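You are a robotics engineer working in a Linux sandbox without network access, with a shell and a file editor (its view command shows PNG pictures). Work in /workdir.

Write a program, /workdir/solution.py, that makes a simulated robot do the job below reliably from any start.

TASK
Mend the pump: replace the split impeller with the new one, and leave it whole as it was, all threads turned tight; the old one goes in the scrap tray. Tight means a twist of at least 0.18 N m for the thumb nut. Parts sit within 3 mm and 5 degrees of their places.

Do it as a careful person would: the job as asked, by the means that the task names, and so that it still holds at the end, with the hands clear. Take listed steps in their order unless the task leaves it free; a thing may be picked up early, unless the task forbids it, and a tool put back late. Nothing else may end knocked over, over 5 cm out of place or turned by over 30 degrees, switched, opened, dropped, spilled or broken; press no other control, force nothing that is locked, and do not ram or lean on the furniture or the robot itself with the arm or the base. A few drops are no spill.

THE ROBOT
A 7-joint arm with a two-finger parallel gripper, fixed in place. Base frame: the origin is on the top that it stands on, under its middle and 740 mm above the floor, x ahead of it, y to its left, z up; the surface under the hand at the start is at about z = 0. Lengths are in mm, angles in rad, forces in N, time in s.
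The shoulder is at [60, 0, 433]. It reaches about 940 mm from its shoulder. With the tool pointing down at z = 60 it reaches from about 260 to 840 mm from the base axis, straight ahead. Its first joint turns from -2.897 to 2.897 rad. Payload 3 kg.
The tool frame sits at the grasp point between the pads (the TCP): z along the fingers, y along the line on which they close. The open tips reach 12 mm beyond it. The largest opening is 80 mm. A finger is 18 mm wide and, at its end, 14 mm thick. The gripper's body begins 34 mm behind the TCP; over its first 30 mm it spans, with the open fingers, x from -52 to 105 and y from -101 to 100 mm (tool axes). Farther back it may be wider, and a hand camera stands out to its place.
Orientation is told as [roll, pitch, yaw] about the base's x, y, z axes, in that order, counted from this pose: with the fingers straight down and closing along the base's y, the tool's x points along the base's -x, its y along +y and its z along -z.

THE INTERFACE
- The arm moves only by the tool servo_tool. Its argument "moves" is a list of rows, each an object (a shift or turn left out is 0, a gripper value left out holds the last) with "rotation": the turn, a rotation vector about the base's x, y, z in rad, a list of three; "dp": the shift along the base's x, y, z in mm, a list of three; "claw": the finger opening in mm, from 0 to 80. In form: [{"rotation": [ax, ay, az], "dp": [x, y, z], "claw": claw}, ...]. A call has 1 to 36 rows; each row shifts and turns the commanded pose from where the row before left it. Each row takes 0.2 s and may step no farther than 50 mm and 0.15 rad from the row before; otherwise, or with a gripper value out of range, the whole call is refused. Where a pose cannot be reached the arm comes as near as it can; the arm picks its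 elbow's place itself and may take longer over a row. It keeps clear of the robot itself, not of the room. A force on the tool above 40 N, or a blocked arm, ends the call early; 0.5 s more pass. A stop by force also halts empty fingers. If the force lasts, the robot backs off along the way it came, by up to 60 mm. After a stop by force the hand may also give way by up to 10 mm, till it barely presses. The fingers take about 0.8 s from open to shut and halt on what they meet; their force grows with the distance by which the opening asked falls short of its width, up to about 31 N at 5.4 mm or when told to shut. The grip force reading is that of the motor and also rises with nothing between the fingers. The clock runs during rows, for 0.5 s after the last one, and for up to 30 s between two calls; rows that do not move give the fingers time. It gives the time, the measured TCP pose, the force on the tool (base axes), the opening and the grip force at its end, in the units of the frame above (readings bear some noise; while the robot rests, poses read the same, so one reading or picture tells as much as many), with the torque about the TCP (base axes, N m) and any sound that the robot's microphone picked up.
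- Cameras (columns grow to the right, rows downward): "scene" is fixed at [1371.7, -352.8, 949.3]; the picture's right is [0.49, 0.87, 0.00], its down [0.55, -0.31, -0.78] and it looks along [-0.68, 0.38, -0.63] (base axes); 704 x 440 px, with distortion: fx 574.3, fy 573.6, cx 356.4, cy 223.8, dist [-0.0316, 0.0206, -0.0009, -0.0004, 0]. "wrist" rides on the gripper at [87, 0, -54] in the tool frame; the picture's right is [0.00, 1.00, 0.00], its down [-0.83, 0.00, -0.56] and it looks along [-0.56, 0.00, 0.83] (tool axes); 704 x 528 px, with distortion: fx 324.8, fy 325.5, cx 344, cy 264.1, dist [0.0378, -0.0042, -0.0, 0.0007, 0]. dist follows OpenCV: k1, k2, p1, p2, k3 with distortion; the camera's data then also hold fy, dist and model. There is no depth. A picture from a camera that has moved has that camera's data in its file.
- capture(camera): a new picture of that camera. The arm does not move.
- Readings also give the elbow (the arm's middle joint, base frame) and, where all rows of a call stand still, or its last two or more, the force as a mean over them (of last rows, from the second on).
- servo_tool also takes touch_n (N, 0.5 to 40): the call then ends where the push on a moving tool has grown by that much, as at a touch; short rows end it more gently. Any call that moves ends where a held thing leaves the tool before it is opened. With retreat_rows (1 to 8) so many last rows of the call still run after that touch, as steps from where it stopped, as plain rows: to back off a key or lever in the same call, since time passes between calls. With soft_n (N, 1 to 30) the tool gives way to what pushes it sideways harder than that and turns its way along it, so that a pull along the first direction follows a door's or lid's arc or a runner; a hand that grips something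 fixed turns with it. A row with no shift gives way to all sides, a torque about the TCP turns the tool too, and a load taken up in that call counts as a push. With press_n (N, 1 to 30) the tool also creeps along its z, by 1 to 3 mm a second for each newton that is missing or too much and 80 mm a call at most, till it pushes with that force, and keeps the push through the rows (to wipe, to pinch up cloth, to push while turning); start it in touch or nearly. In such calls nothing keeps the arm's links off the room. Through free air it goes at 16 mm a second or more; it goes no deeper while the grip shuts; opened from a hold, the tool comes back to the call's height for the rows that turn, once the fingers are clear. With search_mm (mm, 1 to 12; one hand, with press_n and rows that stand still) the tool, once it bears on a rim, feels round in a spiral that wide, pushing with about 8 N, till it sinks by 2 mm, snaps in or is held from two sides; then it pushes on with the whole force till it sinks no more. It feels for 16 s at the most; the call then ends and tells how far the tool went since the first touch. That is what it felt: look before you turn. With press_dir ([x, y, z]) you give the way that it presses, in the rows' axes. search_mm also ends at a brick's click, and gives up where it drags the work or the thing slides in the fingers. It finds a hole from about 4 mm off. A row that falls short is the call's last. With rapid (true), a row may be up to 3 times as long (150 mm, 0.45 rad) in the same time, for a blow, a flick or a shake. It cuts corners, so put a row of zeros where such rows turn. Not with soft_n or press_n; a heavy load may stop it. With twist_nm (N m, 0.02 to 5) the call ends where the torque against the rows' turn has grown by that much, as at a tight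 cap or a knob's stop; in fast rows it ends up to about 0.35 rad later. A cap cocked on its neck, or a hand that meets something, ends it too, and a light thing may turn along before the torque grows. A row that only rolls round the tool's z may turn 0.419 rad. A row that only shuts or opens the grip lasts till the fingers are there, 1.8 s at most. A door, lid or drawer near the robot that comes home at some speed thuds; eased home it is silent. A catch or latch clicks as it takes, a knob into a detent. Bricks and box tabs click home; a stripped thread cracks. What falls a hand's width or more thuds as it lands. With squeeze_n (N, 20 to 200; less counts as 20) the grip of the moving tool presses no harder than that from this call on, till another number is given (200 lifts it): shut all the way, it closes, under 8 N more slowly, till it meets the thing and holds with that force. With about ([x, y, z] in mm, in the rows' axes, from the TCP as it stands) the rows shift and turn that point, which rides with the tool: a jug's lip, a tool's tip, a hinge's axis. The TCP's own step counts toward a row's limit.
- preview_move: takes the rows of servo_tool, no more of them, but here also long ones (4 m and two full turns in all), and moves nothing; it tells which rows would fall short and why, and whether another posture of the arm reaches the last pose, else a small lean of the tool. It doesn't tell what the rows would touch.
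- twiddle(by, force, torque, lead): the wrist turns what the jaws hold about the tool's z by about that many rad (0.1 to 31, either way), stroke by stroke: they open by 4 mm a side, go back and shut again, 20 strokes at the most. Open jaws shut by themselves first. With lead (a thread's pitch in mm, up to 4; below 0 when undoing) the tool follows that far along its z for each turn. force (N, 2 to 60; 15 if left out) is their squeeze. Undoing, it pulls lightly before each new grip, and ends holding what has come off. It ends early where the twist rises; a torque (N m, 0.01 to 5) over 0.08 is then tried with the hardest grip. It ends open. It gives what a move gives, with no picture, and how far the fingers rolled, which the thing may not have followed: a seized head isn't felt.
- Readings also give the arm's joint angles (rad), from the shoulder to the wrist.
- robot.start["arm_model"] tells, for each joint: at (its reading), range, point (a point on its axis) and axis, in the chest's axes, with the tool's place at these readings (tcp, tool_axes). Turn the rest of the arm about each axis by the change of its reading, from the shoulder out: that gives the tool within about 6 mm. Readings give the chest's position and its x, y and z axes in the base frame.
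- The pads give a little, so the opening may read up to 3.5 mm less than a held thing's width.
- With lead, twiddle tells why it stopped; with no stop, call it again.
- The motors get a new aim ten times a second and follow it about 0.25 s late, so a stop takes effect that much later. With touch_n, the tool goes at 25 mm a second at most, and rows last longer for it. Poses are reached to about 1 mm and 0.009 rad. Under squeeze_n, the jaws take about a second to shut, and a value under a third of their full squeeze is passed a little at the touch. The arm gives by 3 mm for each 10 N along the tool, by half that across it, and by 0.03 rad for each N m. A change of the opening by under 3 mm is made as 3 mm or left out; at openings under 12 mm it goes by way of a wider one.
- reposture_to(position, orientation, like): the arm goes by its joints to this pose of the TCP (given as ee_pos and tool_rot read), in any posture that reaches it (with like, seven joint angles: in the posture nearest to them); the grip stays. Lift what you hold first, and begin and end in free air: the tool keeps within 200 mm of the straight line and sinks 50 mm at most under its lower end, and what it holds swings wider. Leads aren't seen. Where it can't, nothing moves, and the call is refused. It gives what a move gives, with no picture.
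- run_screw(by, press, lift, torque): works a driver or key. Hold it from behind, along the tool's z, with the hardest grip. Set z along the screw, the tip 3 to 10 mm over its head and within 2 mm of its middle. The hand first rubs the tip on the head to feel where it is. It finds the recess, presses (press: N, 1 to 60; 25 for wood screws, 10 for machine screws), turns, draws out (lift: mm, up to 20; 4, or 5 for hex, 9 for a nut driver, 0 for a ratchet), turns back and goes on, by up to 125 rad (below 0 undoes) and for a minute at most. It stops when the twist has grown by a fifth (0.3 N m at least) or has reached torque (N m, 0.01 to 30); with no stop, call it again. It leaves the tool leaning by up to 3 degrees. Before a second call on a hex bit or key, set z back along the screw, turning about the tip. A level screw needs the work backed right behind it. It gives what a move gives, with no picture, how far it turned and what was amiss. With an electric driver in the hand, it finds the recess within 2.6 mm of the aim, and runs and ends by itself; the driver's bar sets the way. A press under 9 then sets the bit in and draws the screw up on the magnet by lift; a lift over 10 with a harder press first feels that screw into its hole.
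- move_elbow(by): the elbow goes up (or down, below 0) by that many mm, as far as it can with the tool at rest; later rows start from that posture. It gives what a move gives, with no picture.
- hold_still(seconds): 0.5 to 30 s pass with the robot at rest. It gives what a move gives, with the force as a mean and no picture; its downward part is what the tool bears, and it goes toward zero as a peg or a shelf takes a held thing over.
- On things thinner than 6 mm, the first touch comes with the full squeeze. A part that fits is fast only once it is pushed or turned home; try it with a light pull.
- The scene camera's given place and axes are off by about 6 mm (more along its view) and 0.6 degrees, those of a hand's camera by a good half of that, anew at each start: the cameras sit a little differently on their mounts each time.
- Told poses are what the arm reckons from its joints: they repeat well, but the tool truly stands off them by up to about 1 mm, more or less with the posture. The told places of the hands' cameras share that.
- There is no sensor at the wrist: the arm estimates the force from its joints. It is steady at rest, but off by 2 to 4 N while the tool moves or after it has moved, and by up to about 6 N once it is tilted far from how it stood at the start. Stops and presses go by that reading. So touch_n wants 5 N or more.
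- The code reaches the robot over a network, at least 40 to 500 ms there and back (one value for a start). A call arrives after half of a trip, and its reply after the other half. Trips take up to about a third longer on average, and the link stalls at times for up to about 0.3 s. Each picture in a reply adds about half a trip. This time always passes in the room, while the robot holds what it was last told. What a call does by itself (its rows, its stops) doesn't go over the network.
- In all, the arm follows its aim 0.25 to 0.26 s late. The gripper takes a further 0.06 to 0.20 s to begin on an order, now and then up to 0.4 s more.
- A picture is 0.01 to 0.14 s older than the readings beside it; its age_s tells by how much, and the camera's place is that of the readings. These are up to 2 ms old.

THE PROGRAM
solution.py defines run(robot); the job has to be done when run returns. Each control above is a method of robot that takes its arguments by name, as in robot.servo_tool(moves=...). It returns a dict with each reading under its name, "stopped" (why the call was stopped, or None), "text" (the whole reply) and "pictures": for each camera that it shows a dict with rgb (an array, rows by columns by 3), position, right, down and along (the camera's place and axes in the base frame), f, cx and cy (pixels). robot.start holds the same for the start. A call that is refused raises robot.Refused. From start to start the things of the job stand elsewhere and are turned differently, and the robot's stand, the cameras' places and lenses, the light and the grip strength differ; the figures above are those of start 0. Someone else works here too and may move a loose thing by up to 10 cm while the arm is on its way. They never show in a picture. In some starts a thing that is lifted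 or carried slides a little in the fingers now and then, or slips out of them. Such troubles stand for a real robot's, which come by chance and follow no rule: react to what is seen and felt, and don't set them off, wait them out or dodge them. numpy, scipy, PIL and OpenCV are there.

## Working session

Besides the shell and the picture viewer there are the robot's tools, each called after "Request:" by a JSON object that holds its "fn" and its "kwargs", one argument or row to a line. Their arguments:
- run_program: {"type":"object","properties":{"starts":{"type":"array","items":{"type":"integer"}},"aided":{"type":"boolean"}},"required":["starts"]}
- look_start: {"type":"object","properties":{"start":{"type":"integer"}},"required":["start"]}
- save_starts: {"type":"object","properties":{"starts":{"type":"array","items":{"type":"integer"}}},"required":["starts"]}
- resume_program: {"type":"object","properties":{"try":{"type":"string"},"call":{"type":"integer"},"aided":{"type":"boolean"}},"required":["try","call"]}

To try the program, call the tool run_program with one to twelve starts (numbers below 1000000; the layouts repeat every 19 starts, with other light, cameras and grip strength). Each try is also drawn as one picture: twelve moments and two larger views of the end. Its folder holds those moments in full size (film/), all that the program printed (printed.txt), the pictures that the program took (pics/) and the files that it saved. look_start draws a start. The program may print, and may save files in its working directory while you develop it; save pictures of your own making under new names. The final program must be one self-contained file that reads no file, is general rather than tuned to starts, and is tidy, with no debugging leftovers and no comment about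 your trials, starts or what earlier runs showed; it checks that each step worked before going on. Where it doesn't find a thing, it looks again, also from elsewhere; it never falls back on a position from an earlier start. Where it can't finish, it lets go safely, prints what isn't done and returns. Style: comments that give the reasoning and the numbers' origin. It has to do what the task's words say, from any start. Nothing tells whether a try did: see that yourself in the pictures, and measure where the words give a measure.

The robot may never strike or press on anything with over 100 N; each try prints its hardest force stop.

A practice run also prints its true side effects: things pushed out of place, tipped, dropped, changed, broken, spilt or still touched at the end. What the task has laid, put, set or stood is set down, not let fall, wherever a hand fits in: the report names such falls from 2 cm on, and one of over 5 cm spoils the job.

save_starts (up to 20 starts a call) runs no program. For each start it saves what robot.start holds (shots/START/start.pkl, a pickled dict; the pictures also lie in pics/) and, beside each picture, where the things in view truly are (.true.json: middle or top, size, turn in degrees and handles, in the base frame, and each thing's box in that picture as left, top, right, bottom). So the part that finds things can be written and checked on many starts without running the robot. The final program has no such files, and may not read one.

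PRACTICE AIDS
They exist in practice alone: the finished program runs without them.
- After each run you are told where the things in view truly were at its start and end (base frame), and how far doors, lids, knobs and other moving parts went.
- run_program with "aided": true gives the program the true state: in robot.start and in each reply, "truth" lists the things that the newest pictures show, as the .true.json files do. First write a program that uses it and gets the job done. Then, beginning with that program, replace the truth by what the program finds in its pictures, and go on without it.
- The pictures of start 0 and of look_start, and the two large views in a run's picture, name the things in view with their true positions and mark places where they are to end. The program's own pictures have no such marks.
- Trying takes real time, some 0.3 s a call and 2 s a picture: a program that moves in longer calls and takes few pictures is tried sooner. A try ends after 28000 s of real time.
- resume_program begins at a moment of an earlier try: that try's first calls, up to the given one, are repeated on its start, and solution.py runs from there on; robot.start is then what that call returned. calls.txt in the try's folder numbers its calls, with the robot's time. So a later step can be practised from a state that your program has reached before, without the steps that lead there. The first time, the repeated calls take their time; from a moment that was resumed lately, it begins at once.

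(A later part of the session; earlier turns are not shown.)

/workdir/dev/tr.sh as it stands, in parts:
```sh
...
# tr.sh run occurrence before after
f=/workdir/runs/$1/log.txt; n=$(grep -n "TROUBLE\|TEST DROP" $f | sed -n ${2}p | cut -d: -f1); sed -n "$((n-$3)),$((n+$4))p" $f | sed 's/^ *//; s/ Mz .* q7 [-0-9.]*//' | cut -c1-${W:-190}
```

```bash
cd /workdir && grep -n "TROUBLE\|TEST DROP\|SPOT\|^take_off\|^put_on\|^throw_out" runs/027_start64/log.txt | cut -c1-220 | head -70
```

```text
24:  SPOT scrap tray views 8 fallen False -> True [797.6 187.8   0.5] yaw 29.7 tilt 0.0 cpu 1.7 | T [798.0, 188.0, 15.0] yaw 29.0 tilt 0
25:  SPOT new impeller views 8 fallen False -> True [636.6 105.9   0.6] yaw 16.6 tilt 0.0 cpu 2.2 | T [636.0, 106.0, 11.0] yaw 77.0 tilt 0
26:take_off(thumb nut) call 16 t 34.8
101:take_off(thumb nut) call 59 t 143.4
176:take_off(inlet cover) call 102 t 246.8
213:take_off(pump chamber) call 120 t 274.2
238:      TEST DROP pump chamber at [543.4 101.2 163.4]
239:      !! TROUBLE test drop
252:  SPOT pump chamber views 4 fallen True -> True [516.6 134.3   0. ] yaw 45.3 tilt 0.0 cpu 19.5 | T [521.0, 139.0, 13.0] yaw 45.0 tilt 0
259:  SPOT thumb nut views 4 fallen False -> False  cpu 0.4 | T [414.0, 152.0, 12.0] yaw 156.0 tilt 79 | T [335.0, 246.0, 16.0] yaw -158.0 tilt 0
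267:take_off(pump chamber) call 146 t 319.9
268:throw_out(split impeller) call 146 t 319.9
315:put_on(new impeller) call 164 t 368.0
377:put_on(pump chamber) call 184 t 394.7
403:        TEST DROP pump chamber at [516.2 133.7  76.2]
404:        !! TROUBLE test drop
417:  SPOT pump chamber views 4 fallen True -> True [516.4 134.8  -0. ] yaw 45.2 tilt 0.0 cpu 23.3 | T [521.0, 140.0, 13.0] yaw 45.0 tilt 0
424:  SPOT thumb nut views 4 fallen False -> False  cpu 0.3 | T [414.0, 152.0, 12.0] yaw 156.0 tilt 79 | T [335.0, 246.0, 16.0] yaw -158.0 tilt 0
427:put_on(pump chamber) call 208 t 439.1
472:put_on(inlet cover) call 226 t 493.0
512:put_on(thumb nut) call 244 t 518.5
525:      SPOT thumb nut views 1 fallen False -> False  cpu 0.1 | T [414.0, 152.0, 12.0] yaw 156.0 tilt 79 | T [335.0, 246.0, 16.0] yaw -158.0 tilt 0
526:      !! TROUBLE the fingers did not get round the thumb nut
539:  SPOT thumb nut views 4 fallen True -> True [408.  136.    9.3] yaw 79.2 tilt 78.2 cpu 3.1 | T [414.0, 152.0, 12.0] yaw 156.0 tilt 79 | T [335.0, 246.0, 16.0] yaw -158.0 tilt 0
540:put_on(thumb nut) call 257 t 546.1
583:      SPOT thumb nut views 1 fallen False -> False  cpu 0.1 | T [504.0, 110.0, 13.0] yaw -179.0 tilt 90 | T [335.0, 246.0, 16.0] yaw -158.0 tilt 0
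584:      !! TROUBLE the thumb nut is not where it was put
597:  SPOT thumb nut views 4 fallen True -> True [504.8  93.9  13. ] yaw 45.2 tilt 88.9 cpu 3.2 | T [504.0, 110.0, 13.0] yaw -179.0 tilt 90 | T [335.0, 246.0, 16.0] yaw -158.0 tilt 0
598:put_on(thumb nut) call 285 t 606.8
643:      SPOT thumb nut views 1 fallen False -> False  cpu 0.1 | T [498.0, 102.0, 12.0] yaw -168.0 tilt 79 | T [335.0, 246.0, 16.0] yaw -158.0 tilt 0
644:      !! TROUBLE the thumb nut is not where it was put
657:  SPOT thumb nut views 4 fallen True -> True [502.5  86.3   8.9] yaw 100.3 tilt 78.5 cpu 3.2 | T [498.0, 102.0, 12.0] yaw -168.0 tilt 79 | T [335.0, 246.0, 16.0] yaw -158.0 tilt 0
658:put_on(thumb nut) call 315 t 671.9
705:      SPOT thumb nut views 1 fallen False -> False  cpu 0.1 | T [488.0, 160.0, 16.0] yaw -138.0 tilt 180 | T [335.0, 246.0, 16.0] yaw -158.0 tilt 0
706:      !! TROUBLE the thumb nut is not where it was put
719:  SPOT thumb nut views 4 fallen True -> True [487.3 160.3  32.9] yaw 180.0 tilt 179.2 cpu 3.0 | T [488.0, 160.0, 16.0] yaw -138.0 tilt 180 | T [335.0, 246.0, 16.0] yaw -158.0 tilt 0
720:put_on(thumb nut) call 346 t 737.2
765:      !! TROUBLE the thumb nut cannot be made out in the hand
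768:put_on(thumb nut) call 364 t 772.7
848:      SPOT thumb nut views 1 fallen False -> False  cpu 0.1 | T [507.0, 112.0, 13.0] yaw 2.0 tilt 90 | T [335.0, 246.0, 16.0] yaw -158.0 tilt 0
849:      !! TROUBLE the thumb nut is not where it was put
862:  SPOT thumb nut views 4 fallen True -> True [507.4  96.   12.8] yaw 43.4 tilt 89.0 cpu 3.2 | T [507.0, 112.0, 13.0] yaw 2.0 tilt 90 | T [335.0, 246.0, 16.0] yaw -158.0 tilt 0
863:put_on(thumb nut) call 404 t 845.0
907:      SPOT thumb nut views 1 fallen False -> False  cpu 0.1 | T [500.0, 110.0, 12.0] yaw 16.0 tilt 79 | T [335.0, 246.0, 16.0] yaw -158.0 tilt 0
908:      !! TROUBLE the thumb nut is not where it was put
921:  SPOT thumb nut views 4 fallen True -> True [503.9  94.5   8.4] yaw 100.2 tilt 78.0 cpu 3.0 | T [500.0, 110.0, 12.0] yaw 16.0 tilt 79 | T [335.0, 246.0, 16.0] yaw -158.0 tilt 0
922:put_on(thumb nut) call 433 t 907.1
967:      SPOT thumb nut views 1 fallen False -> False  cpu 0.1 | T [493.0, 155.0, 16.0] yaw -7.0 tilt 180 | T [335.0, 246.0, 16.0] yaw -158.0 tilt 0
968:      !! TROUBLE the thumb nut is not where it was put
981:  SPOT thumb nut views 4 fallen True -> True [492.3 155.3  32.6] yaw 180.0 tilt 179.2 cpu 3.3 | T [493.0, 155.0, 16.0] yaw -7.0 tilt 180 | T [335.0, 246.0, 16.0] yaw -158.0 tilt 0
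982:put_on(thumb nut) call 463 t 970.6
1077:      TEST DROP thumb nut at [503.8 117.9  48. ]
1078:      !! TROUBLE test drop
1091:  SPOT thumb nut views 4 fallen True -> True [511.7  89.7   8.5] yaw 119.0 tilt 77.8 cpu 2.8 | T [507.0, 105.0, 12.0] yaw -144.0 tilt 79 | T [335.0, 246.0, 16.0] yaw -158.0 tilt 0
1092:put_on(thumb nut) call 509 t 1056.9
1138:      SPOT thumb nut views 1 fallen False -> False  cpu 0.1 | T [482.0, 148.0, 16.0] yaw 146.0 tilt 180 | T [335.0, 246.0, 16.0] yaw -158.0 tilt 0
1139:      !! TROUBLE the thumb nut is not where it was put
1152:  SPOT thumb nut views 4 fallen True -> True [481.7 148.6  32.8] yaw 180.0 tilt 179.1 cpu 3.2 | T [482.0, 148.0, 16.0] yaw 146.0 tilt 180 | T [335.0, 246.0, 16.0] yaw -158.0 tilt 0
1153:put_on(thumb nut) call 540 t 1121.9
1186:      !! TROUBLE the arm did not get where it was sent (stopped in row 16: the held thing left the tool; the commanded pose is now the measured one)
1199:  SPOT thumb nut views 4 fallen True -> True [548.  113.5   8.5] yaw -19.9 tilt 77.8 cpu 3.0 | T [563.0, 108.0, 12.0] yaw -99.0 tilt 79 | T [335.0, 246.0, 16.0] yaw -158.0 tilt 0
1202:put_on(thumb nut) call 564 t 1170.2
1227:      !! TROUBLE the arm did not get where it was sent (stopped in row 15: the held thing left the tool; the commanded pose is now the measured one)
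```

```bash
cd /workdir && grep -n "TROUBLE\|TEST DROP\|SPOT\|^take_off\|^put_on\|^throw_out" runs/027_start54/log.txt | cut -c1-220 | head -70
```

```text
28:  SPOT scrap tray views 8 fallen False -> True [798.8 153.3  -0.4] yaw 0.3 tilt 0.0 cpu 1.6 | T [800.0, 155.0, 15.0] yaw 0.0 tilt 0
29:  SPOT new impeller views 8 fallen False -> True [655.1 199.   -1.1] yaw -1.3 tilt 0.0 cpu 2.2 | T [655.0, 200.0, 11.0] yaw -121.0 tilt 0
30:take_off(thumb nut) call 16 t 36.7
89:      TEST DROP thumb nut at [572.7  88.4 171.8]
90:      !! TROUBLE test drop
103:  SPOT thumb nut views 4 fallen True -> True [734.6   6.7  10.2] yaw -159.9 tilt 80.8 cpu 2.9 | T [719.0, 3.0, 12.0] yaw 102.0 tilt 79 | T [522.0, 66.0, 118.0] yaw 0.0 tilt 0
109:take_off(thumb nut) call 63 t 156.2
110:take_off(thumb nut) call 63 t 156.2
183:take_off(inlet cover) call 104 t 262.3
219:take_off(pump chamber) call 121 t 290.6
242:      TEST DROP pump chamber at [454.9 -45.   92. ]
243:      !! TROUBLE test drop
256:  SPOT pump chamber views 4 fallen True -> True [455.4 -45.4  -0.7] yaw -19.8 tilt 0.0 cpu 19.9 | T [462.0, -46.0, 13.0] yaw -20.0 tilt 0
261:take_off(pump chamber) call 145 t 339.7
262:throw_out(split impeller) call 145 t 339.7
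312:put_on(new impeller) call 165 t 390.3
364:put_on(pump chamber) call 183 t 417.3
405:put_on(inlet cover) call 202 t 451.1
430:        !! TROUBLE the arm did not get where it was sent (stopped in row 8: the held thing left the tool; the commanded pose is now the measured one)
443:  SPOT inlet cover views 4 fallen True -> True [384.3  94.9  -0.6] yaw -60.1 tilt 0.0 cpu 9.8 | T [384.0, 96.0, 11.0] yaw -60.0 tilt 0
444:put_on(inlet cover) call 225 t 490.2
486:put_on(thumb nut) call 241 t 526.7
645:put_on(thumb nut) call 340 t 703.3
672:        TEST DROP thumb nut at [551.4 -44.3  83.7]
673:        !! TROUBLE test drop
686:  SPOT thumb nut views 4 fallen True -> True [551.3 -44.9  -0.9] yaw -0.0 tilt 0.0 cpu 3.2 | T [578.0, 123.0, 118.0] yaw 168.0 tilt 0 | T [551.0, -44.0, 16.0] yaw -157.0 tilt 0
687:put_on(thumb nut) call 365 t 747.5
709:        !! TROUBLE the arm did not get where it was sent (stopped in row 10: the held thing left the tool; the commanded pose is now the measured one)
722:  SPOT thumb nut views 4 fallen True -> True [507.8  -7.3  31.7] yaw 180.0 tilt 179.0 cpu 3.2 | T [578.0, 123.0, 118.0] yaw 168.0 tilt 0 | T [508.0, -6.0, 16.0] yaw -109.0 tilt 180
723:put_on(thumb nut) call 385 t 790.0
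747:      SPOT thumb nut views 1 fallen False -> False  cpu 0.1 | T [578.0, 123.0, 118.0] yaw 168.0 tilt 0 | T [508.0, -6.0, 16.0] yaw -109.0 tilt 180
748:      !! TROUBLE the fingers did not get round the thumb nut
761:  SPOT thumb nut views 4 fallen True -> True [507.9  -7.5  32. ] yaw 180.0 tilt 179.4 cpu 3.2 | T [578.0, 123.0, 118.0] yaw 168.0 tilt 0 | T [508.0, -6.0, 16.0] yaw -109.0 tilt 180
762:put_on(thumb nut) call 403 t 828.6
807:      !! TROUBLE the thumb nut cannot be made out in the hand
810:put_on(thumb nut) call 420 t 869.2
853:      SPOT thumb nut views 1 fallen False -> False  cpu 0.1 | T [578.0, 123.0, 118.0] yaw 168.0 tilt 0 | T [548.0, -50.0, 12.0] yaw -42.0 tilt 79
854:      !! TROUBLE the fingers did not get round the thumb nut
867:  SPOT thumb nut views 4 fallen True -> True [537.2 -63.7   7.5] yaw 58.9 tilt 77.6 cpu 3.1 | T [578.0, 123.0, 118.0] yaw 168.0 tilt 0 | T [548.0, -50.0, 12.0] yaw -42.0 tilt 79
868:put_on(thumb nut) call 442 t 916.2
919:      SPOT thumb nut views 1 fallen False -> False  cpu 0.1 | T [578.0, 123.0, 118.0] yaw 168.0 tilt 0 | T [543.0, -41.0, 12.0] yaw -51.0 tilt 79
920:      !! TROUBLE the thumb nut is not where it was put
933:  SPOT thumb nut views 4 fallen True -> True [532.1 -54.9   7.3] yaw 41.0 tilt 77.5 cpu 3.3 | T [578.0, 123.0, 118.0] yaw 168.0 tilt 0 | T [543.0, -41.0, 12.0] yaw -51.0 tilt 79
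934:put_on(thumb nut) call 470 t 978.4
959:      !! TROUBLE the arm did not get where it was sent (stopped in row 1: the held thing left the tool; the commanded pose is now the measured one)
972:  SPOT thumb nut views 4 fallen True -> True [541.  -59.7  11.8] yaw 10.8 tilt 88.7 cpu 3.2 | T [578.0, 123.0, 118.0] yaw 168.0 tilt 0 | T [552.0, -46.0, 13.0] yaw -38.0 tilt 90
973:put_on(thumb nut) call 494 t 1033.9
1026:      SPOT thumb nut views 1 fallen False -> False  cpu 0.1 | T [578.0, 123.0, 118.0] yaw 168.0 tilt 0 | T [553.0, -42.0, 12.0] yaw -45.0 tilt 79
1027:      !! TROUBLE the thumb nut is not where it was put
1040:  SPOT thumb nut views 4 fallen True -> True [541.7 -55.    7.7] yaw 40.4 tilt 77.8 cpu 2.9 | T [578.0, 123.0, 118.0] yaw 168.0 tilt 0 | T [553.0, -42.0, 12.0] yaw -45.0 tilt 79
1041:put_on(thumb nut) call 524 t 1098.3
1086:      SPOT thumb nut views 1 fallen False -> False  cpu 0.1 | T [578.0, 123.0, 118.0] yaw 168.0 tilt 0 | T [549.0, -39.0, 12.0] yaw -48.0 tilt 79
1087:      !! TROUBLE the thumb nut is not where it was put
1100:  SPOT thumb nut views 4 fallen True -> True [538.5 -52.3   7.3] yaw 58.6 tilt 77.4 cpu 3.3 | T [578.0, 123.0, 118.0] yaw 168.0 tilt 0 | T [549.0, -39.0, 12.0] yaw -48.0 tilt 79
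1101:put_on(thumb nut) call 554 t 1163.8
1147:      SPOT thumb nut views 1 fallen False -> False  cpu 0.1 | T [578.0, 123.0, 118.0] yaw 168.0 tilt 0 | T [556.0, -40.0, 13.0] yaw -45.0 tilt 90
1148:      !! TROUBLE the thumb nut is not where it was put
1161:  SPOT thumb nut views 4 fallen True -> True [543.6 -53.4  11.9] yaw 27.1 tilt 88.5 cpu 3.0 | T [578.0, 123.0, 118.0] yaw 168.0 tilt 0 | T [556.0, -40.0, 13.0] yaw -45.0 tilt 90
1162:put_on(thumb nut) call 585 t 1230.8
1206:      SPOT thumb nut views 1 fallen False -> False  cpu 0.1 | T [578.0, 123.0, 118.0] yaw 168.0 tilt 0 | T [546.0, -36.0, 12.0] yaw -133.0 tilt 79
1207:      !! TROUBLE the thumb nut is not where it was put
1220:  SPOT thumb nut views 4 fallen True -> True [534.8 -49.3   7.2] yaw 40.7 tilt 77.4 cpu 2.9 | T [578.0, 123.0, 118.0] yaw 168.0 tilt 0 | T [546.0, -36.0, 12.0] yaw -133.0 tilt 79
1221:put_on(thumb nut) call 614 t 1298.2
1273:      SPOT thumb nut views 1 fallen False -> False  cpu 0.1 | T [578.0, 123.0, 118.0] yaw 168.0 tilt 0 | T [553.0, -44.0, 12.0] yaw -147.0 tilt 79
1274:      !! TROUBLE the thumb nut is not where it was put
```

```bash
cd /workdir && sed -n 540,720p runs/027_start64/log.txt | sed 's/^ *//; s/ Mz .* q7 [-0-9.]*//' | grep -v "^preview" | cut -c1-200
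```

```text
put_on(thumb nut) call 257 t 546.1
pick(thumb nut, ()) call 257 t 546.1
reach(thumb nut, .) call 257 t 546.1
choose_grasp(thumb nut) -> [-5.8  0.5 31.3] yaw 175.0 tilt 105.0 w 26
>258  1 [0. 0. 0.]  -> [500.2, 105.0, 179.9] [0.002, 0.0, -1.319] w 43.7 F [-0.4, -0.3, 0.5]
>259  28 [ -82.4   58.9 -113.5]  -> [418.1, 162.8, 66.9] [-0.058, 0.054, 1.21] w 43.7 F [0.1, -0.6, 1.7]
LOOK 56 (call 260) T: thumb nut [414.0, 152.0] z [-8.0, 32.0] yaw 156.0 tilt 79
~fit 0.76 moved [0.2 0.3 0.2] [-0.6  0.2  0.3]
match(thumb nut) -> [408.2 136.3   9.6] yaw 79.9 tilt 78.8
>261  3 [ -0.2   1.5 -15.6]  -> [417.8, 164.1, 51.3] [-0.052, 0.068, 1.209] w 43.7 F [2.6, 0.1, 2.3]
>262  8 [  0.1   0.2 -30. ] {'touch_n': 12} -> [418.1, 164.7, 21.7] [-0.052, 0.068, 1.218] w 43.7 F [1.1, -0.4, 2.9]
LOOK 57 (call 263) T: thumb nut [414.0, 152.0] z [-8.0, 32.0] yaw 156.0 tilt 79
~fit 0.71 moved [-0.1  0.5  0.2] [-0.3  0.1 -0.2]
match(thumb nut) -> [408.  136.8   9.7] yaw 80.0 tilt 79.1
>264  3 [-0.2  0.1 -0.3]  -> [418.1, 164.6, 21.7] [-0.052, 0.068, 1.209] w 43.7 F [1.6, -0.8, 3.0]
>265  1 [0. 0. 0.]  -> [418.1, 164.6, 21.6] [-0.052, 0.068, 1.209] w 24.6 F [1.6, -0.8, 2.9]
>266  3 [ 0.  0. 10.] {'touch_n': 16} -> [417.7, 164.4, 30.8] [-0.05, 0.068, 1.209] w 24.6 F [0.7, -0.9, 0.5]
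park(thumb nut) call 266 t 569.5
choose_goal(.) -> [501.   93.8   6.1] yaw 102.1 tilt 45.0
carry(thumb nut, [501.   93.8   6.1] yaw 102.1 tilt 45.0, 70) call 267 t 569.5
>268  17 [ 82.  -52.8  71.6]  -> [500.7, 111.5, 103.0] [-0.002, -0.525, 1.658] w 24.6 F [2.5, -0.3, 1.4]
LOOK 58 (call 269) T: thumb nut [502.0, 105.0] z [64.0, 110.0] yaw 170.0 tilt 44
~fit 0.70 moved [ 0.9 -0.2 -0.4] [-1.5 -0.4  0.5]
match(thumb nut) -> [502.9  93.5  76.2] yaw 102.2 tilt 46.6
~fit 0.64 moved [ 0.  -0.3  0.1] [-0.   0.  -0.1]
IN HAND [28.9 -0.6 14.6] change [ 0.2 -0.9  0.7] [ 0.   0.  -0.5]
is_clear(.) -> True
set_down(thumb nut, .) call 269 t 576.1
choose_goal(.) -> [501.   93.8   6.1] yaw 102.6 tilt 45.0
>271  7 [ -1.6  -0.1 -55.8]  -> [498.9, 111.9, 47.0] [0.007, -0.527, 1.653] w 24.6 F [0.8, 0.0, 1.2]
>272  7 [  0.2  -0.5 -15.3] {'touch_n': 12} -> [498.8, 111.2, 33.7] [0.009, -0.527, 1.653] w 24.6 F [-0.6, 1.3, 7.3]
let_go(thumb nut) call 272 t 581.0
>273  2 [0. 0. 1.]  -> [499.0, 110.9, 32.4] [0.009, -0.527, 1.653] w 42.5 F [0.4, 0.3, 1.6]
>274  4 [ 0. -0. 45.]  -> [498.9, 110.7, 77.5] [0.007, -0.527, 1.653] w 42.5 F [2.2, 0.2, 1.0]
LOOK 59 (call 275) T: thumb nut [504.0, 110.0] z [-1.0, 27.0] yaw -179.0 tilt 90
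~fit 0.30 moved [ 3.  -1.2  1. ] [-4.1 -2.7  8.4]
~fit 0.23 moved [ 0.8 -0.8  0.7] [-2.7 -1.   1.9]
~fit 0.18 moved [-1.7 -1.6 -0.6] [ 2.6  0.3 -0.2]
~fit 0.28 moved [-0.2  1.6 -0.3] [2.8 0.2 0.3]
~fit 0.30 moved [-0.2  2.8 -1.4] [5.  0.4 0.2]
match(thumb nut) -> None
SPOT thumb nut views 1 fallen False -> False  cpu 0.1 | T [504.0, 110.0, 13.0] yaw -179.0 tilt 90 | T [335.0, 246.0, 16.0] yaw -158.0 tilt 0
!! TROUBLE the thumb nut is not where it was put
back_off(thumb nut) call 275 t 583.7
>276  1 [0. 0. 0.]  -> [498.9, 110.7, 77.4] [0.009, -0.527, 1.653] w 42.5 F [2.2, 0.2, 1.0]
>277  14 [ 0.  0. 70.] {'touch_n': 20} -> [499.0, 111.1, 147.5] [0.009, -0.527, 1.653] w 42.5 F [2.6, 0.3, -0.1]
search(thumb nut) call 277 t 588.1
>278  23 [  1.  -16.1  32.5]  -> [500.4, 95.9, 180.2] [0.005, 0.0, -2.971] w 42.5 F [-1.8, -1.3, 0.0]
LOOK 60 (call 279) T: inlet cover [500.0, 245.0] z [96.0, 117.0] yaw 0.0 tilt 0
>280  18 [-0.4 -0.9 -0.2]  -> [501.0, 94.9, 180.2] [0.002, 0.004, 1.782] w 42.5 F [0.7, -1.2, -0.1]
LOOK 61 (call 281) T: inlet cover [500.0, 245.0] z [96.0, 117.0] yaw 0.0 tilt 0
>282  18 [-1.   0.1 -0.2]  -> [499.2, 94.5, 180.0] [-0.005, -0.003, 0.216] w 42.5 F [-0.3, -0.9, -0.5]
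LOOK 62 (call 283) T: inlet cover [500.0, 245.0] z [96.0, 117.0] yaw 0.0 tilt 0
>284  18 [0.8 0.5 0. ]  -> [500.6, 94.6, 179.3] [0.003, 0.002, -1.339] w 42.5 F [-1.1, -0.5, 1.6]
LOOK 63 (call 285) T: inlet cover [500.0, 245.0] z [96.0, 117.0] yaw 0.0 tilt 0
SPOT thumb nut views 4 fallen True -> True [504.8  93.9  13. ] yaw 45.2 tilt 88.9 cpu 3.2 | T [504.0, 110.0, 13.0] yaw -179.0 tilt 90 | T [335.0, 246.0, 16.0] yaw -158.0 tilt 0
put_on(thumb nut) call 285 t 606.8
pick(thumb nut, ()) call 285 t 606.8
reach(thumb nut, .) call 285 t 606.8
choose_grasp(thumb nut) -> [-5.8 -0.5 31.3] yaw -175.0 tilt 105.0 w 26
>286  1 [0. 0. 0.]  -> [500.6, 94.6, 179.3] [0.003, 0.002, -1.339] w 42.5 F [-1.1, -0.4, 1.6]
>287  33 [   3.7   30.5 -114.9]  -> [505.5, 126.1, 64.6] [0.07, 0.241, 1.618] w 42.5 F [-0.4, 0.3, -0.9]
LOOK 64 (call 288) T: thumb nut [504.0, 110.0] z [-1.0, 27.0] yaw -179.0 tilt 90
~fit 0.83 moved [-0.   0.5  0.1] [-0.7 -0.  -0.1]
match(thumb nut) -> [504.8  94.4  13.1] yaw 21.6 tilt 89.6
>289  3 [ -1.1  -0.4 -15.5]  -> [504.1, 125.0, 49.8] [0.065, 0.253, 1.616] w 42.5 F [1.1, -0.4, -0.1]
>290  3 [ 0.3  0.7 -0.7]  -> [504.1, 125.8, 48.5] [0.073, 0.256, 1.613] w 42.5 F [1.7, -0.1, 0.3]
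>291  3 [ 0.3 -0.1  0.6]  -> [505.1, 125.4, 49.7] [0.073, 0.256, 1.613] w 42.5 F [1.9, 0.4, -0.6]
>292  8 [ -0.7   0.3 -30.6] {'touch_n': 12} -> [504.5, 125.9, 18.9] [0.071, 0.25, 1.62] w 42.5 F [1.7, 1.9, 0.7]
LOOK 65 (call 293) T: thumb nut [504.0, 110.0] z [-1.0, 27.0] yaw -179.0 tilt 90
~fit 0.70 moved [0.3 0.1 0.6] [-0.1 -0.   0.6]
match(thumb nut) -> [505.1  94.6  13.6] yaw 17.9 tilt 89.7
>294  3 [-0.2 -0.1  0.7]  -> [504.3, 125.9, 19.3] [0.067, 0.257, 1.625] w 42.5 F [1.3, 0.2, 1.2]
>295  1 [0. 0. 0.]  -> [504.3, 125.9, 19.2] [0.065, 0.257, 1.625] w 24.6 F [1.3, 0.2, 1.1]
>296  3 [ 0.  0. 10.] {'touch_n': 16} -> [504.0, 125.6, 29.1] [0.067, 0.257, 1.625] w 24.6 F [0.6, -0.4, -0.7]
park(thumb nut) call 296 t 634.0
choose_goal(.) -> [502.9  94.1   6.1] yaw 98.1 tilt 45.0
carry(thumb nut, [502.9  94.1   6.1] yaw 98.1 tilt 45.0, 70) call 297 t 634.0
>298  17 [ -5.8 -13.7  73. ]  -> [497.8, 112.2, 102.5] [-0.002, -0.522, 1.826] w 24.6 F [1.0, 0.4, 0.3]
LOOK 66 (call 299) T: thumb nut [500.0, 106.0] z [66.0, 108.0] yaw -167.0 tilt 45
~fit 0.69 moved [ 0.3 -0.3 -0.2] [-0.7 -0.1 -0.1]
match(thumb nut) -> [502.8  94.1  76.3] yaw 97.6 tilt 45.7
~fit 0.68 moved [ 0.1 -0.3  0.2] [-0. -0.  0.]
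IN HAND [29.3 -0.2 13.5] change [ 0.4 -0.3  0.1] [-0.   0.   0.1]
is_clear(.) -> True
set_down(thumb nut, .) call 299 t 641.2
choose_goal(.) -> [502.9  94.1   6.1] yaw 97.9 tilt 45.0
>301  7 [  0.   -0.1 -56.1]  -> [498.0, 112.2, 46.0] [-0.002, -0.522, 1.834] w 24.6 F [2.0, -1.3, 0.1]
>302  7 [ -0.2  -0.1 -15.1] {'touch_n': 12} -> [498.9, 112.1, 32.7] [-0.002, -0.52, 1.826] w 24.6 F [0.4, -0.5, 6.9]
let_go(thumb nut) call 302 t 646.3
>303  2 [0. 0. 1.]  -> [498.2, 112.4, 31.7] [-0.002, -0.52, 1.826] w 42.5 F [1.8, -0.8, 1.5]
>304  4 [ 0.  0. 45.]  -> [498.2, 111.9, 76.9] [-0.002, -0.52, 1.826] w 42.5 F [1.3, -0.6, 0.5]
LOOK 67 (call 305) T: thumb nut [498.0, 102.0] z [-7.0, 31.0] yaw -168.0 tilt 79
~fit 0.23 moved [-1.  -0.8 -0.8] [ 2.8  1.4 -2.6]
~fit 0.27 moved [-1.9  0.4 -1.1] [ 3.4  2.  -2.2]
~fit 0.30 moved [ 0.7  0.7 -0. ] [-0.4 -1.   2. ]
~fit 0.32 moved [ 0.6  3.4 -0.1] [ 2.5 -0.8  5.4]
~fit 0.32 moved [-2.4 -0.3  0.4] [-2.   0.3 -3.6]
match(thumb nut) -> None
SPOT thumb nut views 1 fallen False -> False  cpu 0.1 | T [498.0, 102.0, 12.0] yaw -168.0 tilt 79 | T [335.0, 246.0, 16.0] yaw -158.0 tilt 0
!! TROUBLE the thumb nut is not where it was put
back_off(thumb nut) call 305 t 649.0
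>306  1 [0. 0. 0.]  -> [498.2, 111.9, 76.8] [-0.002, -0.52, 1.826] w 42.5 F [1.4, -0.6, 0.6]
>307  15 [ 0.  0. 70.] {'touch_n': 20} -> [498.3, 111.5, 147.4] [-0.002, -0.52, 1.826] w 42.5 F [2.8, 0.0, 0.5]
search(thumb nut) call 307 t 653.7
>308  21 [  6.7 -16.5  32.6]  -> [504.6, 95.7, 179.5] [0.0, -0.003, -2.972] w 42.5 F [1.4, -1.0, -0.8]
LOOK 68 (call 309) T: inlet cover [500.0, 245.0] z [96.0, 117.0] yaw 0.0 tilt 0
>310  18 [ 0.4 -0.7  0.5]  -> [504.6, 94.5, 180.1] [0.002, 0.002, 1.78] w 42.5 F [-0.6, 1.7, 0.5]
LOOK 69 (call 311) T: inlet cover [500.0, 245.0] z [96.0, 117.0] yaw 0.0 tilt 0
>312  18 [ 0.4  0.5 -0.1]  -> [504.1, 94.7, 180.4] [-0.002, 0.0, 0.213] w 42.5 F [1.1, -0.7, 1.0]
LOOK 70 (call 313) T: inlet cover [500.0, 245.0] z [96.0, 117.0] yaw 0.0 tilt 0
>314  18 [ 0.9  0.3 -0.4]  -> [505.0, 94.2, 180.2] [0.002, -0.002, -1.337] w 42.5 F [-0.9, -0.1, -0.1]
LOOK 71 (call 315) T: inlet cover [500.0, 245.0] z [96.0, 117.0] yaw 0.0 tilt 0
SPOT thumb nut views 4 fallen True -> True [502.5  86.3   8.9] yaw 100.3 tilt 78.5 cpu 3.2 | T [498.0, 102.0, 12.0] yaw -168.0 tilt 79 | T [335.0, 246.0, 16.0] yaw -158.0 tilt 0
put_on(thumb nut) call 315 t 671.9
pick(thumb nut, ()) call 315 t 671.9
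reach(thumb nut, .) call 315 t 671.9
choose_grasp(thumb nut) -> [-5.2  0.  34.7] yaw 180.0 tilt 120.0 w 26
>317  1 [0. 0. 0.]  -> [505.0, 94.2, 180.2] [0.002, -0.002, -1.337] w 42.5 F [-1.1, 0.0, -0.2]
>318  35 [ -11.2   23.9 -114.3]  -> [495.2, 117.4, 65.2] [-0.018, 0.323, 1.826] w 42.5 F [1.0, -0.8, -0.1]
LOOK 72 (call 319) T: thumb nut [498.0, 102.0] z [-7.0, 31.0] yaw -168.0 tilt 79
~fit 0.62 moved [ 0.3  1.1 -1. ] [3.8 1.  1.2]
match(thumb nut) -> [502.8  87.3   7.9] yaw 102.4 tilt 74.6
>320  3 [ -1.6   0.7 -13. ]  -> [493.8, 118.5, 52.9] [-0.021, 0.256, 1.847] w 42.5 F [0.8, -0.3, 1.2]
>321  3 [-0.2 -0.4 -0.7]  -> [493.6, 118.5, 52.1] [-0.02, 0.257, 1.848] w 42.5 F [0.6, -0.6, 1.2]
>322  8 [ -0.   -0.4 -29.9] {'touch_n': 12} -> [494.0, 118.3, 22.0] [-0.014, 0.253, 1.85] w 42.5 F [-0.1, -0.9, 1.0]
LOOK 73 (call 323) T: thumb nut [498.0, 102.0] z [-7.0, 31.0] yaw -168.0 tilt 79
~fit 0.80 moved [-0.1 -0.1  1.3] [-3.8 -1.  -1.2]
match(thumb nut) -> [502.7  87.2   9.2] yaw 100.2 tilt 78.6
>324  3 [-0.   0.8 -0.8]  -> [493.0, 118.5, 21.1] [-0.026, 0.323, 1.829] w 42.5 F [0.8, -0.8, -0.2]
>325  3 [1.  0.6 0.1]  -> [494.4, 119.3, 21.1] [-0.012, 0.325, 1.826] w 42.5 F [-0.7, -0.4, 0.3]
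>326  1 [0. 0. 0.]  -> [494.4, 119.3, 21.0] [-0.012, 0.325, 1.824] w 24.6 F [-0.7, -0.4, 0.3]
>327  3 [ 0.  0. 10.] {'touch_n': 16} -> [494.5, 119.7, 31.4] [-0.012, 0.325, 1.826] w 24.6 F [-1.4, 0.1, -0.8]
park(thumb nut) call 327 t 699.7
choose_goal(.) -> [501.4  97.2   4.3] yaw 100.2 tilt 30.0
carry(thumb nut, [501.4  97.2   4.3] yaw 100.2 tilt 30.0, 70) call 328 t 699.7
>329  16 [ 5.  -9.6 75.5]  -> [499.6, 109.5, 107.4] [0.009, -0.522, 1.742] w 24.6 F [-0.1, -1.0, 2.2]
LOOK 74 (call 330) T: thumb nut [500.0, 107.0] z [65.0, 107.0] yaw 179.0 tilt 24
~fit 0.45 moved [ 1.1 -1.4  0.2] [-2.8 -1.2  1.2]
~fit 0.58 moved [-0.7  4.3 -0.5] [ 6.8  1.3 -0.2]
~fit 0.72 moved [-0.5  5.  -1. ] [ 4.1  0.9 -0.4]
match(thumb nut) -> [501.5  98.1  71.8] yaw 99.7 tilt 25.9
IN HAND [27.8 -0.1 25.1] change [ 0.2 -0.4  3.3] [ 0.  -4.2  0.4]
is_clear(.) -> True
set_down(thumb nut, .) call 330 t 706.4
choose_goal(.) -> [501.2  98.4   3.6] yaw 99.9 tilt 25.0
>332  7 [ -0.5  -0.2 -54. ]  -> [498.6, 109.1, 52.8] [-0.004, -0.543, 1.756] w 24.6 F [1.8, -0.5, 1.9]
>333  6 [  0.5   0.2 -14.9] {'touch_n': 12} -> [499.7, 109.1, 39.3] [0.0, -0.534, 1.752] w 24.6 F [0.1, -1.8, 3.2] ## stopped in row 6: the force on the tool changed by as much as was asked; the comma
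let_go(thumb nut) call 333 t 711.4
>334  2 [0. 0. 1.]  -> [499.5, 109.3, 40.1] [0.0, -0.534, 1.752] w 42.5 F [0.1, -1.4, 1.5]
>335  4 [ 0. -0. 45.]  -> [499.1, 109.2, 85.4] [0.0, -0.534, 1.752] w 42.5 F [2.3, -0.9, 0.3]
LOOK 75 (call 336) T: thumb nut [488.0, 160.0] z [0.0, 32.0] yaw -138.0 tilt 180
~fit 0.20 moved [2.6 1.8 0.2] [-0.1 -3.5  6.4]
~fit 0.21 moved [1.6 1.  0.4] [-0.2 -3.1  5.3]
~fit 0.18 moved [-1.8  1.5  0.1] [-0.7 -0.2  0. ]
~fit 0.21 moved [2.4 0.9 0.3] [-2.1 -2.4  3.2]
~fit 0.24 moved [-0.1  0.6  0.3] [-1.5  1.4 -2.9]
match(thumb nut) -> None
SPOT thumb nut views 1 fallen False -> False  cpu 0.1 | T [488.0, 160.0, 16.0] yaw -138.0 tilt 180 | T [335.0, 246.0, 16.0] yaw -158.0 tilt 0
!! TROUBLE the thumb nut is not where it was put
back_off(thumb nut) call 336 t 713.9
>337  1 [0. 0. 0.]  -> [499.0, 109.3, 85.3] [0.0, -0.534, 1.752] w 42.5 F [2.3, -0.9, 0.3]
>338  15 [ 0.  0. 70.] {'touch_n': 20} -> [499.1, 109.3, 155.3] [0.0, -0.532, 1.752] w 42.5 F [1.3, -0.6, -0.7]
search(thumb nut) call 338 t 718.5
>339  22 [ 0.9 -9.3 24.7]  -> [501.1, 99.6, 180.3] [0.002, -0.002, -2.956] w 42.5 F [1.7, 0.3, 0.1]
LOOK 76 (call 340) T: inlet cover [500.0, 245.0] z [96.0, 117.0] yaw 0.0 tilt 0
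>341  18 [-1.1  0.4 -0.3]  -> [499.8, 99.7, 180.2] [-0.002, 0.0, 1.796] w 42.5 F [1.1, -2.2, 1.1]
LOOK 77 (call 342) T: inlet cover [500.0, 245.0] z [96.0, 117.0] yaw 0.0 tilt 0
>343  18 [ 0.2  0.3 -0.2]  -> [499.5, 99.9, 179.7] [0.004, -0.003, 0.222] w 42.5 F [0.9, -1.1, 1.0]
LOOK 78 (call 344) T: inlet cover [500.0, 245.0] z [96.0, 117.0] yaw 0.0 tilt 0
>345  18 [0.5 0.1 0.3]  -> [499.6, 99.3, 180.0] [0.001, 0.004, -1.325] w 42.5 F [-0.5, -2.8, -1.1]
LOOK 79 (call 346) T: inlet cover [500.0, 245.0] z [96.0, 117.0] yaw 0.0 tilt 0
SPOT thumb nut views 4 fallen True -> True [487.3 160.3  32.9] yaw 180.0 tilt 179.2 cpu 3.0 | T [488.0, 160.0, 16.0] yaw -138.0 tilt 180 | T [335.0, 246.0, 16.0] yaw -158.0 tilt 0
put_on(thumb nut) call 346 t 737.2
```

```bash
cd /workdir && sed -n 720,850p runs/027_start64/log.txt | sed 's/^ *//; s/ Mz .* q7 [-0-9.]*//' | cut -c1-170 | grep -v "^~fit 0.[0-3]"
```

```text
put_on(thumb nut) call 346 t 737.2
pick(thumb nut, ()) call 346 t 737.2
reach(thumb nut, .) call 346 t 737.2
preview every row is in reach
choose_grasp(thumb nut) -> [-1.7 -4.6 -1.4] yaw 70.0 tilt 55.0 w 17.2
>348  1 [0. 0. 0.]  -> [499.5, 99.4, 180.0] [0.001, 0.004, -1.325] w 34.3 F [-0.4, -2.9, -1.1]
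>349  16 [ -10.5   56.3 -100.6]  -> [489.3, 155.6, 79.3] [-0.005, 0.948, -1.225] w 34.3 F [1.8, -1.4, 0.3]
LOOK 80 (call 350) T: thumb nut [488.0, 160.0] z [0.0, 32.0] yaw -138.0 tilt 180
~fit 0.78 moved [ 0.4 -1.   0.1] [ 0.3 -0.8  0. ]
~fit 0.42 moved [-0.5 -0.3  0.1] [-0.6 -1.1 -0.1]
~fit 0.44 moved [-0.6  0.6 -0.5] [-2.7 -5.5  0.2]
~fit 0.47 moved [0.8 2.3 0.3] [-6.9  2.1 -0.2]
match(thumb nut) -> [488.1 158.7  33.2] yaw 179.7 tilt 172.1
>351  3 [  0.5  -1.3 -14.1]  -> [490.0, 154.8, 65.5] [-0.109, 0.841, -1.307] w 34.3 F [1.8, -1.7, 0.0]
>352  3 [-0.2 -0.5 -0.3]  -> [489.7, 153.5, 65.2] [-0.12, 0.839, -1.324] w 34.3 F [2.4, -1.6, 0.0]
>353  3 [ 0.1  0.8 -0. ]  -> [489.8, 154.5, 65.2] [-0.114, 0.847, -1.31] w 34.3 F [1.9, -1.8, 0.3]
>354  8 [  0.   -0.2 -30. ] {'touch_n': 12} -> [489.6, 154.9, 34.4] [-0.11, 0.834, -1.314] w 34.3 F [1.4, -1.9, 2.3]
LOOK 81 (call 355) T: thumb nut [488.0, 160.0] z [0.0, 32.0] yaw -138.0 tilt 180
~fit 0.46 moved [-0.3  0.8 -0.3] [-2.9  4.4 -2. ]
~fit 0.87 moved [-0.  -2.7  0.6] [ 5.5 -1.9  0.2]
match(thumb nut) -> [488.1 160.   33.8] yaw 180.0 tilt 177.8
>356  3 [0.1 0.5 1. ]  -> [490.1, 155.4, 36.6] [-0.026, 0.925, -1.244] w 34.3 F [1.2, -0.2, 0.4]
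>357  3 [-0.4  0.  -1.2]  -> [489.2, 155.9, 35.1] [-0.026, 0.925, -1.244] w 34.3 F [1.6, -0.3, 0.5]
>358  3 [ 0.5 -0.5  0.3]  -> [489.8, 154.5, 34.9] [-0.014, 0.92, -1.234] w 34.3 F [1.3, 0.2, 0.8]
>359  1 [0. 0. 0.]  -> [489.7, 154.6, 34.9] [-0.009, 0.925, -1.229] w 16.8 F [1.3, 0.7, 0.9]
>360  3 [ 0.  0. 10.] {'touch_n': 16} -> [489.7, 154.6, 44.6] [-0.009, 0.925, -1.229] w 16.8 F [3.1, 0.1, 0.8]
park(thumb nut) call 360 t 758.9
preview every row is in reach
choose_goal(.) -> [486.4  97.3  18.4] yaw -64.0 tilt 100.0
carry(thumb nut, [486.4  97.3  18.4] yaw -64.0 tilt 100.0, 70) call 361 t 758.9
>362  30 [ -3.1 -57.5  49.5]  -> [487.9, 98.1, 95.1] [-0.009, -0.435, 0.522] w 16.8 F [0.9, -0.1, 1.8]
LOOK 82 (call 363) T: thumb nut [503.0, 107.0] z [65.0, 105.0] yaw -55.0 tilt 102
~fit 0.78 moved [-0.1 -0.1 -0.3] [-0.8  0.4  1.2]
~fit 0.41 moved [ 0.5  0.4 -0.2] [ 2.7 -4.7  0. ]
~fit 0.44 moved [ 1.4  1.6 -0.8] [ 2.8 -4.3 -0.6]
~fit 0.45 moved [-0.3  0.1 -0.2] [ 0.2 -1.   0.7]
~fit 0.63 moved [-0.7 -0.4  1.7] [ 1.8 -3.5  0.4]
~fit 0.60 moved [-3.6 -2.3  2. ] [-0.7  2.3 -1.1]
~fit 0.41 moved [-0.5 -0.3  1.8] [-0.4  0.6  0.1]
match(thumb nut) -> None
!! TROUBLE the thumb nut cannot be made out in the hand
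back_off(thumb nut) call 363 t 769.0
>364  14 [ 0.  0. 70.] {'touch_n': 20} -> [487.5, 98.3, 164.1] [-0.009, -0.435, 0.522] w 16.8 F [2.2, 0.4, 1.2]
put_on(thumb nut) call 364 t 772.7
park(thumb nut) call 364 t 772.7
preview would fall short: row 2 (row 2: joint 6 at its end (1 is at the shoulder); short by 59.0 mm and 0.0 
preview every row is in reach
choose_goal(.) -> [499.9  89.3  18.4] yaw -4.0 tilt 100.0
carry(thumb nut, [499.9  89.3  18.4] yaw -4.0 tilt 100.0, 70) call 366 t 772.7
>367  21 [ 12.6  -8.9 -70. ]  -> [501.2, 89.5, 94.3] [-0.009, -0.438, 1.578] w 16.8 F [1.7, 0.3, 0.2]
LOOK 83 (call 368) T: thumb nut [501.0, 107.0] z [65.0, 104.0] yaw 5.0 tilt 102
~fit 0.87 moved [ 0.4 -0.6 -0.2] [-1.5 -0.4  0.8]
~fit 0.44 moved [-0.3  2.  -0.5] [ 4.3 -0.2  0.4]
~fit 0.67 moved [0.4 2.2 1.7] [-4.3  0.5 -1.2]
match(thumb nut) -> [501.3  88.   88.5] yaw -6.5 tilt 104.2
IN HAND [ 3.8 -0.1  4.6] change [ 1.3 -0.4 -0.6] [0.  4.4 1.3]
is_clear(.) -> True
set_down(thumb nut, .) call 368 t 781.0
preview every row is in reach
choose_goal(.) -> [499.3  89.7  20.8] yaw -7.8 tilt 105.0
>370  7 [ -2.1   1.7 -53.7]  -> [498.8, 91.9, 40.4] [-0.024, -0.424, 1.567] w 16.8 F [1.4, -0.8, -0.5]
>371  7 [  0.3  -0.7 -15.3] {'touch_n': 12} -> [499.0, 90.3, 26.4] [-0.033, -0.424, 1.571] w 16.8 F [2.3, -0.3, 4.9]
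let_go(thumb nut) call 371 t 786.1
>372  2 [0. 0. 1.]  -> [499.0, 90.3, 26.3] [-0.033, -0.424, 1.571] w 34.7 F [2.5, 0.0, 2.3]
>373  4 [ 0.  0. 45.]  -> [498.7, 90.5, 70.9] [-0.028, -0.422, 1.566] w 34.7 F [1.9, -0.5, -0.4]
LOOK 84 (call 374) T: thumb nut [501.0, 101.0] z [-3.0, 29.0] yaw -1.0 tilt 90
~fit 0.54 moved [-2.   1.3  1.8] [-6.7  0.2 -6. ]
~fit 0.51 moved [-0.9  1.   1.5] [-5.3  0.2  6.5]
~fit 0.55 moved [1.9 1.4 1.8] [-6.7  0.3 -6.3]
~fit 0.53 moved [-2.  -1.5  1.1] [-6.3  0.1 -6. ]
~fit 0.51 moved [-0.2 -0.1  0. ] [ 0.  -0.1 -1.5]
match(thumb nut) -> [497.2  90.1  22.5] yaw -16.1 tilt 111.7
pick(thumb nut, ()) call 374 t 788.6
reach(thumb nut, .) call 374 t 788.6
choose_grasp(thumb nut) -> [-2.  -5.6 25.4] yaw 70.0 tilt 85.0 w 26
>375  1 [0. 0. 0.]  -> [498.7, 90.4, 70.8] [-0.028, -0.422, 1.567] w 42.5 F [1.8, -0.6, -0.5]
>376  13 [ 2.4 25.2 -7.1]  -> [500.6, 116.1, 63.9] [-0.031, 0.29, 1.414] w 42.5 F [-1.3, 0.4, -0.7]
LOOK 85 (call 377) T: thumb nut [501.0, 101.0] z [-3.0, 29.0] yaw -1.0 tilt 90
~fit 0.41 moved [0.1 2.1 0.2] [-1.   1.   8.3]
~fit 0.45 moved [ 2.1 -1.4 -0.1] [0.4 0.4 4.7]
match(thumb nut) -> [499.3  84.7  22.4] yaw -11.3 tilt 111.3
>378  3 [  0.5  -5.7 -15.1]  -> [501.6, 110.2, 48.6] [-0.021, 0.29, 1.497] w 42.5 F [0.1, -0.6, -1.7]
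>379  8 [ -0.5   0.2 -29.8] {'touch_n': 12} -> [500.8, 110.6, 19.7] [-0.022, 0.281, 1.496] w 42.5 F [0.5, -1.5, 1.0]
LOOK 86 (call 380) T: thumb nut [501.0, 101.0] z [-3.0, 29.0] yaw -1.0 tilt 90
~fit 0.44 moved [-0.   0.7 -1.1] [ 3.3 -0.1  0.9]
~fit 0.49 moved [-0.   0.8 -2. ] [ 6.1 -0.3  1.1]
match(thumb nut) -> [499.3  81.4  20.5] yaw -8.3 tilt 105.2
>381  3 [-0.2 -3.1 -0.1]  -> [500.7, 106.9, 19.3] [-0.023, 0.176, 1.52] w 42.5 F [0.3, 1.1, -0.2]
>382  3 [-0.1  0.6  0.3]  -> [500.7, 106.9, 19.3] [-0.023, 0.176, 1.52] w 42.5 F [0.4, 1.0, -0.1]
>383  3 [-0.1  0.6  0.3]  -> [499.9, 108.1, 20.1] [-0.016, 0.175, 1.513] w 42.5 F [0.3, 0.9, -0.9]
>384  1 [0. 0. 0.]  -> [499.9, 108.0, 19.9] [-0.012, 0.181, 1.513] w 24.6 F [0.4, 1.4, -1.1]
>385  3 [ 0.  0. 10.] {'touch_n': 16} -> [500.4, 108.2, 30.0] [-0.014, 0.182, 1.513] w 24.6 F [-0.6, -1.4, -0.6]
park(thumb nut) call 385 t 807.0
preview every row is in reach
choose_goal(.) -> [500.2  90.1   8.1] yaw 7.6 tilt 70.0
carry(thumb nut, [500.2  90.1   8.1] yaw 7.6 tilt 70.0, 70) call 386 t 807.0
>387  15 [-1.3  3.9 62.9]  -> [499.1, 111.5, 92.7] [0.0, -0.436, 1.576] w 24.6 F [0.5, 0.0, 0.5]
LOOK 87 (call 388) T: thumb nut [499.0, 109.0] z [61.0, 104.0] yaw -7.0 tilt 54
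~fit 0.64 moved [-0.3  0.9 -1.3] [ 6.8 -0.1  0.3]
match(thumb nut) -> [499.7  90.4  76.5] yaw 9.9 tilt 63.0
IN HAND [25.9 -0.5  5.8] change [-0.3  0.3  1.5] [-0.  -6.8 -0.4]
is_clear(.) -> True
set_down(thumb nut, .) call 388 t 814.0
preview every row is in reach
choose_goal(.) -> [500.2  90.6   7.8] yaw 9.5 tilt 65.0
>390  7 [  0.5   0.7 -55.5]  -> [499.1, 112.4, 37.1] [0.012, -0.403, 1.58] w 24.6 F [2.3, 1.3, 0.7]
>391  7 [  0.5  -0.2 -15.4] {'touch_n': 12} -> [500.2, 112.4, 25.9] [0.011, -0.4, 1.575] w 24.6 F [1.1, 0.7, 0.6] ## stopped in row 7: the force on the tool changed by as
let_go(thumb nut) call 391 t 819.4
>392  2 [0. 0. 1.]  -> [500.3, 112.3, 26.9] [0.011, -0.4, 1.575] w 42.5 F [0.8, 1.5, 0.3]
>393  4 [ 0. -0. 45.]  -> [500.3, 112.2, 71.7] [0.011, -0.4, 1.575] w 42.5 F [2.2, -0.4, 0.6]
LOOK 88 (call 394) T: thumb nut [507.0, 112.0] z [-3.0, 29.0] yaw 2.0 tilt 90
match(thumb nut) -> None
SPOT thumb nut views 1 fallen False -> False  cpu 0.1 | T [507.0, 112.0, 13.0] yaw 2.0 tilt 90 | T [335.0, 246.0, 16.0] yaw -158.0 tilt 0
!! TROUBLE the thumb nut is not where it was put
back_off(thumb nut) call 394 t 821.9
```

```bash
cd /workdir && grep -n "TROUBLE\|TEST DROP\|SPOT\|^take_off\|^put_on\|^throw_out" runs/027_start59/log.txt | cut -c1-200 | head -30
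```

```text
24:  SPOT scrap tray views 8 fallen False -> True [703.6 224.2  -1.1] yaw 164.3 tilt 0.0 cpu 1.9 | T [703.0, 223.0, 15.0] yaw 164.0 tilt 0
25:  SPOT new impeller views 8 fallen False -> True [544.  120.2   0.2] yaw 9.3 tilt 0.0 cpu 2.2 | T [543.0, 120.0, 11.0] yaw -51.0 tilt 0
26:take_off(thumb nut) call 16 t 40.3
99:take_off(thumb nut) call 57 t 164.6
162:      TEST DROP thumb nut at [423.9 215.8 172.7]
163:      !! TROUBLE test drop
176:  SPOT thumb nut views 4 fallen True -> True [506.1 105.2  32.4] yaw -180.0 tilt 179.4 cpu 3.3 | T [440.0, 106.0, 16.0] yaw -179.0 tilt 0 | T [505.0, 106.0, 16.0] yaw -71.0 tilt 180
188:take_off(thumb nut) call 108 t 298.3
189:take_off(inlet cover) call 108 t 298.3
226:take_off(pump chamber) call 126 t 336.5
263:throw_out(split impeller) call 144 t 371.6
315:put_on(new impeller) call 163 t 407.2
346:        TEST DROP new impeller at [551.4 115.5  65.8]
347:        !! TROUBLE test drop
360:  SPOT new impeller views 4 fallen True -> True [551.  115.4  -0.1] yaw 25.0 tilt 0.0 cpu 7.9 | T [551.0, 116.0, 11.0] yaw -35.0 tilt 0
372:put_on(new impeller) call 186 t 454.2
402:        TEST DROP new impeller at [470.6 217.6 124.3]
403:        !! TROUBLE test drop
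416:  SPOT new impeller views 4 fallen True -> True [670.9 -64.2  23.3] yaw -57.6 tilt 174.3 cpu 6.9 | T [501.0, 48.0, 11.0] yaw -140.0 tilt 180
421:put_on(new impeller) call 208 t 508.5
449:      SPOT new impeller views 1 fallen False -> False  cpu 0.3 | T [501.0, 48.0, 11.0] yaw -140.0 tilt 180
450:      !! TROUBLE the fingers did not get round the new impeller
463:  SPOT new impeller views 4 fallen True -> True [500.1  46.2  22.2] yaw -80.0 tilt 179.0 cpu 6.2 | T [501.0, 48.0, 11.0] yaw -140.0 tilt 180
464:put_on(new impeller) call 221 t 564.2
501:      SPOT new impeller views 1 fallen False -> False  cpu 0.3 | T [501.0, 48.0, 11.0] yaw -140.0 tilt 180
502:      !! TROUBLE the fingers did not get round the new impeller
515:  SPOT new impeller views 4 fallen True -> True [500.9  47.1  21.7] yaw -79.9 tilt 178.9 cpu 7.6 | T [501.0, 48.0, 11.0] yaw -140.0 tilt 180
520:put_on(new impeller) call 238 t 625.4
719:      SPOT new impeller views 1 fallen False -> True [594.2 297.7  -0.2] yaw 56.8 tilt 0.0 cpu 0.3 | T [594.0, 298.0, 11.0] yaw 117.0 tilt 0
769:put_on(pump chamber) call 293 t 760.0
```

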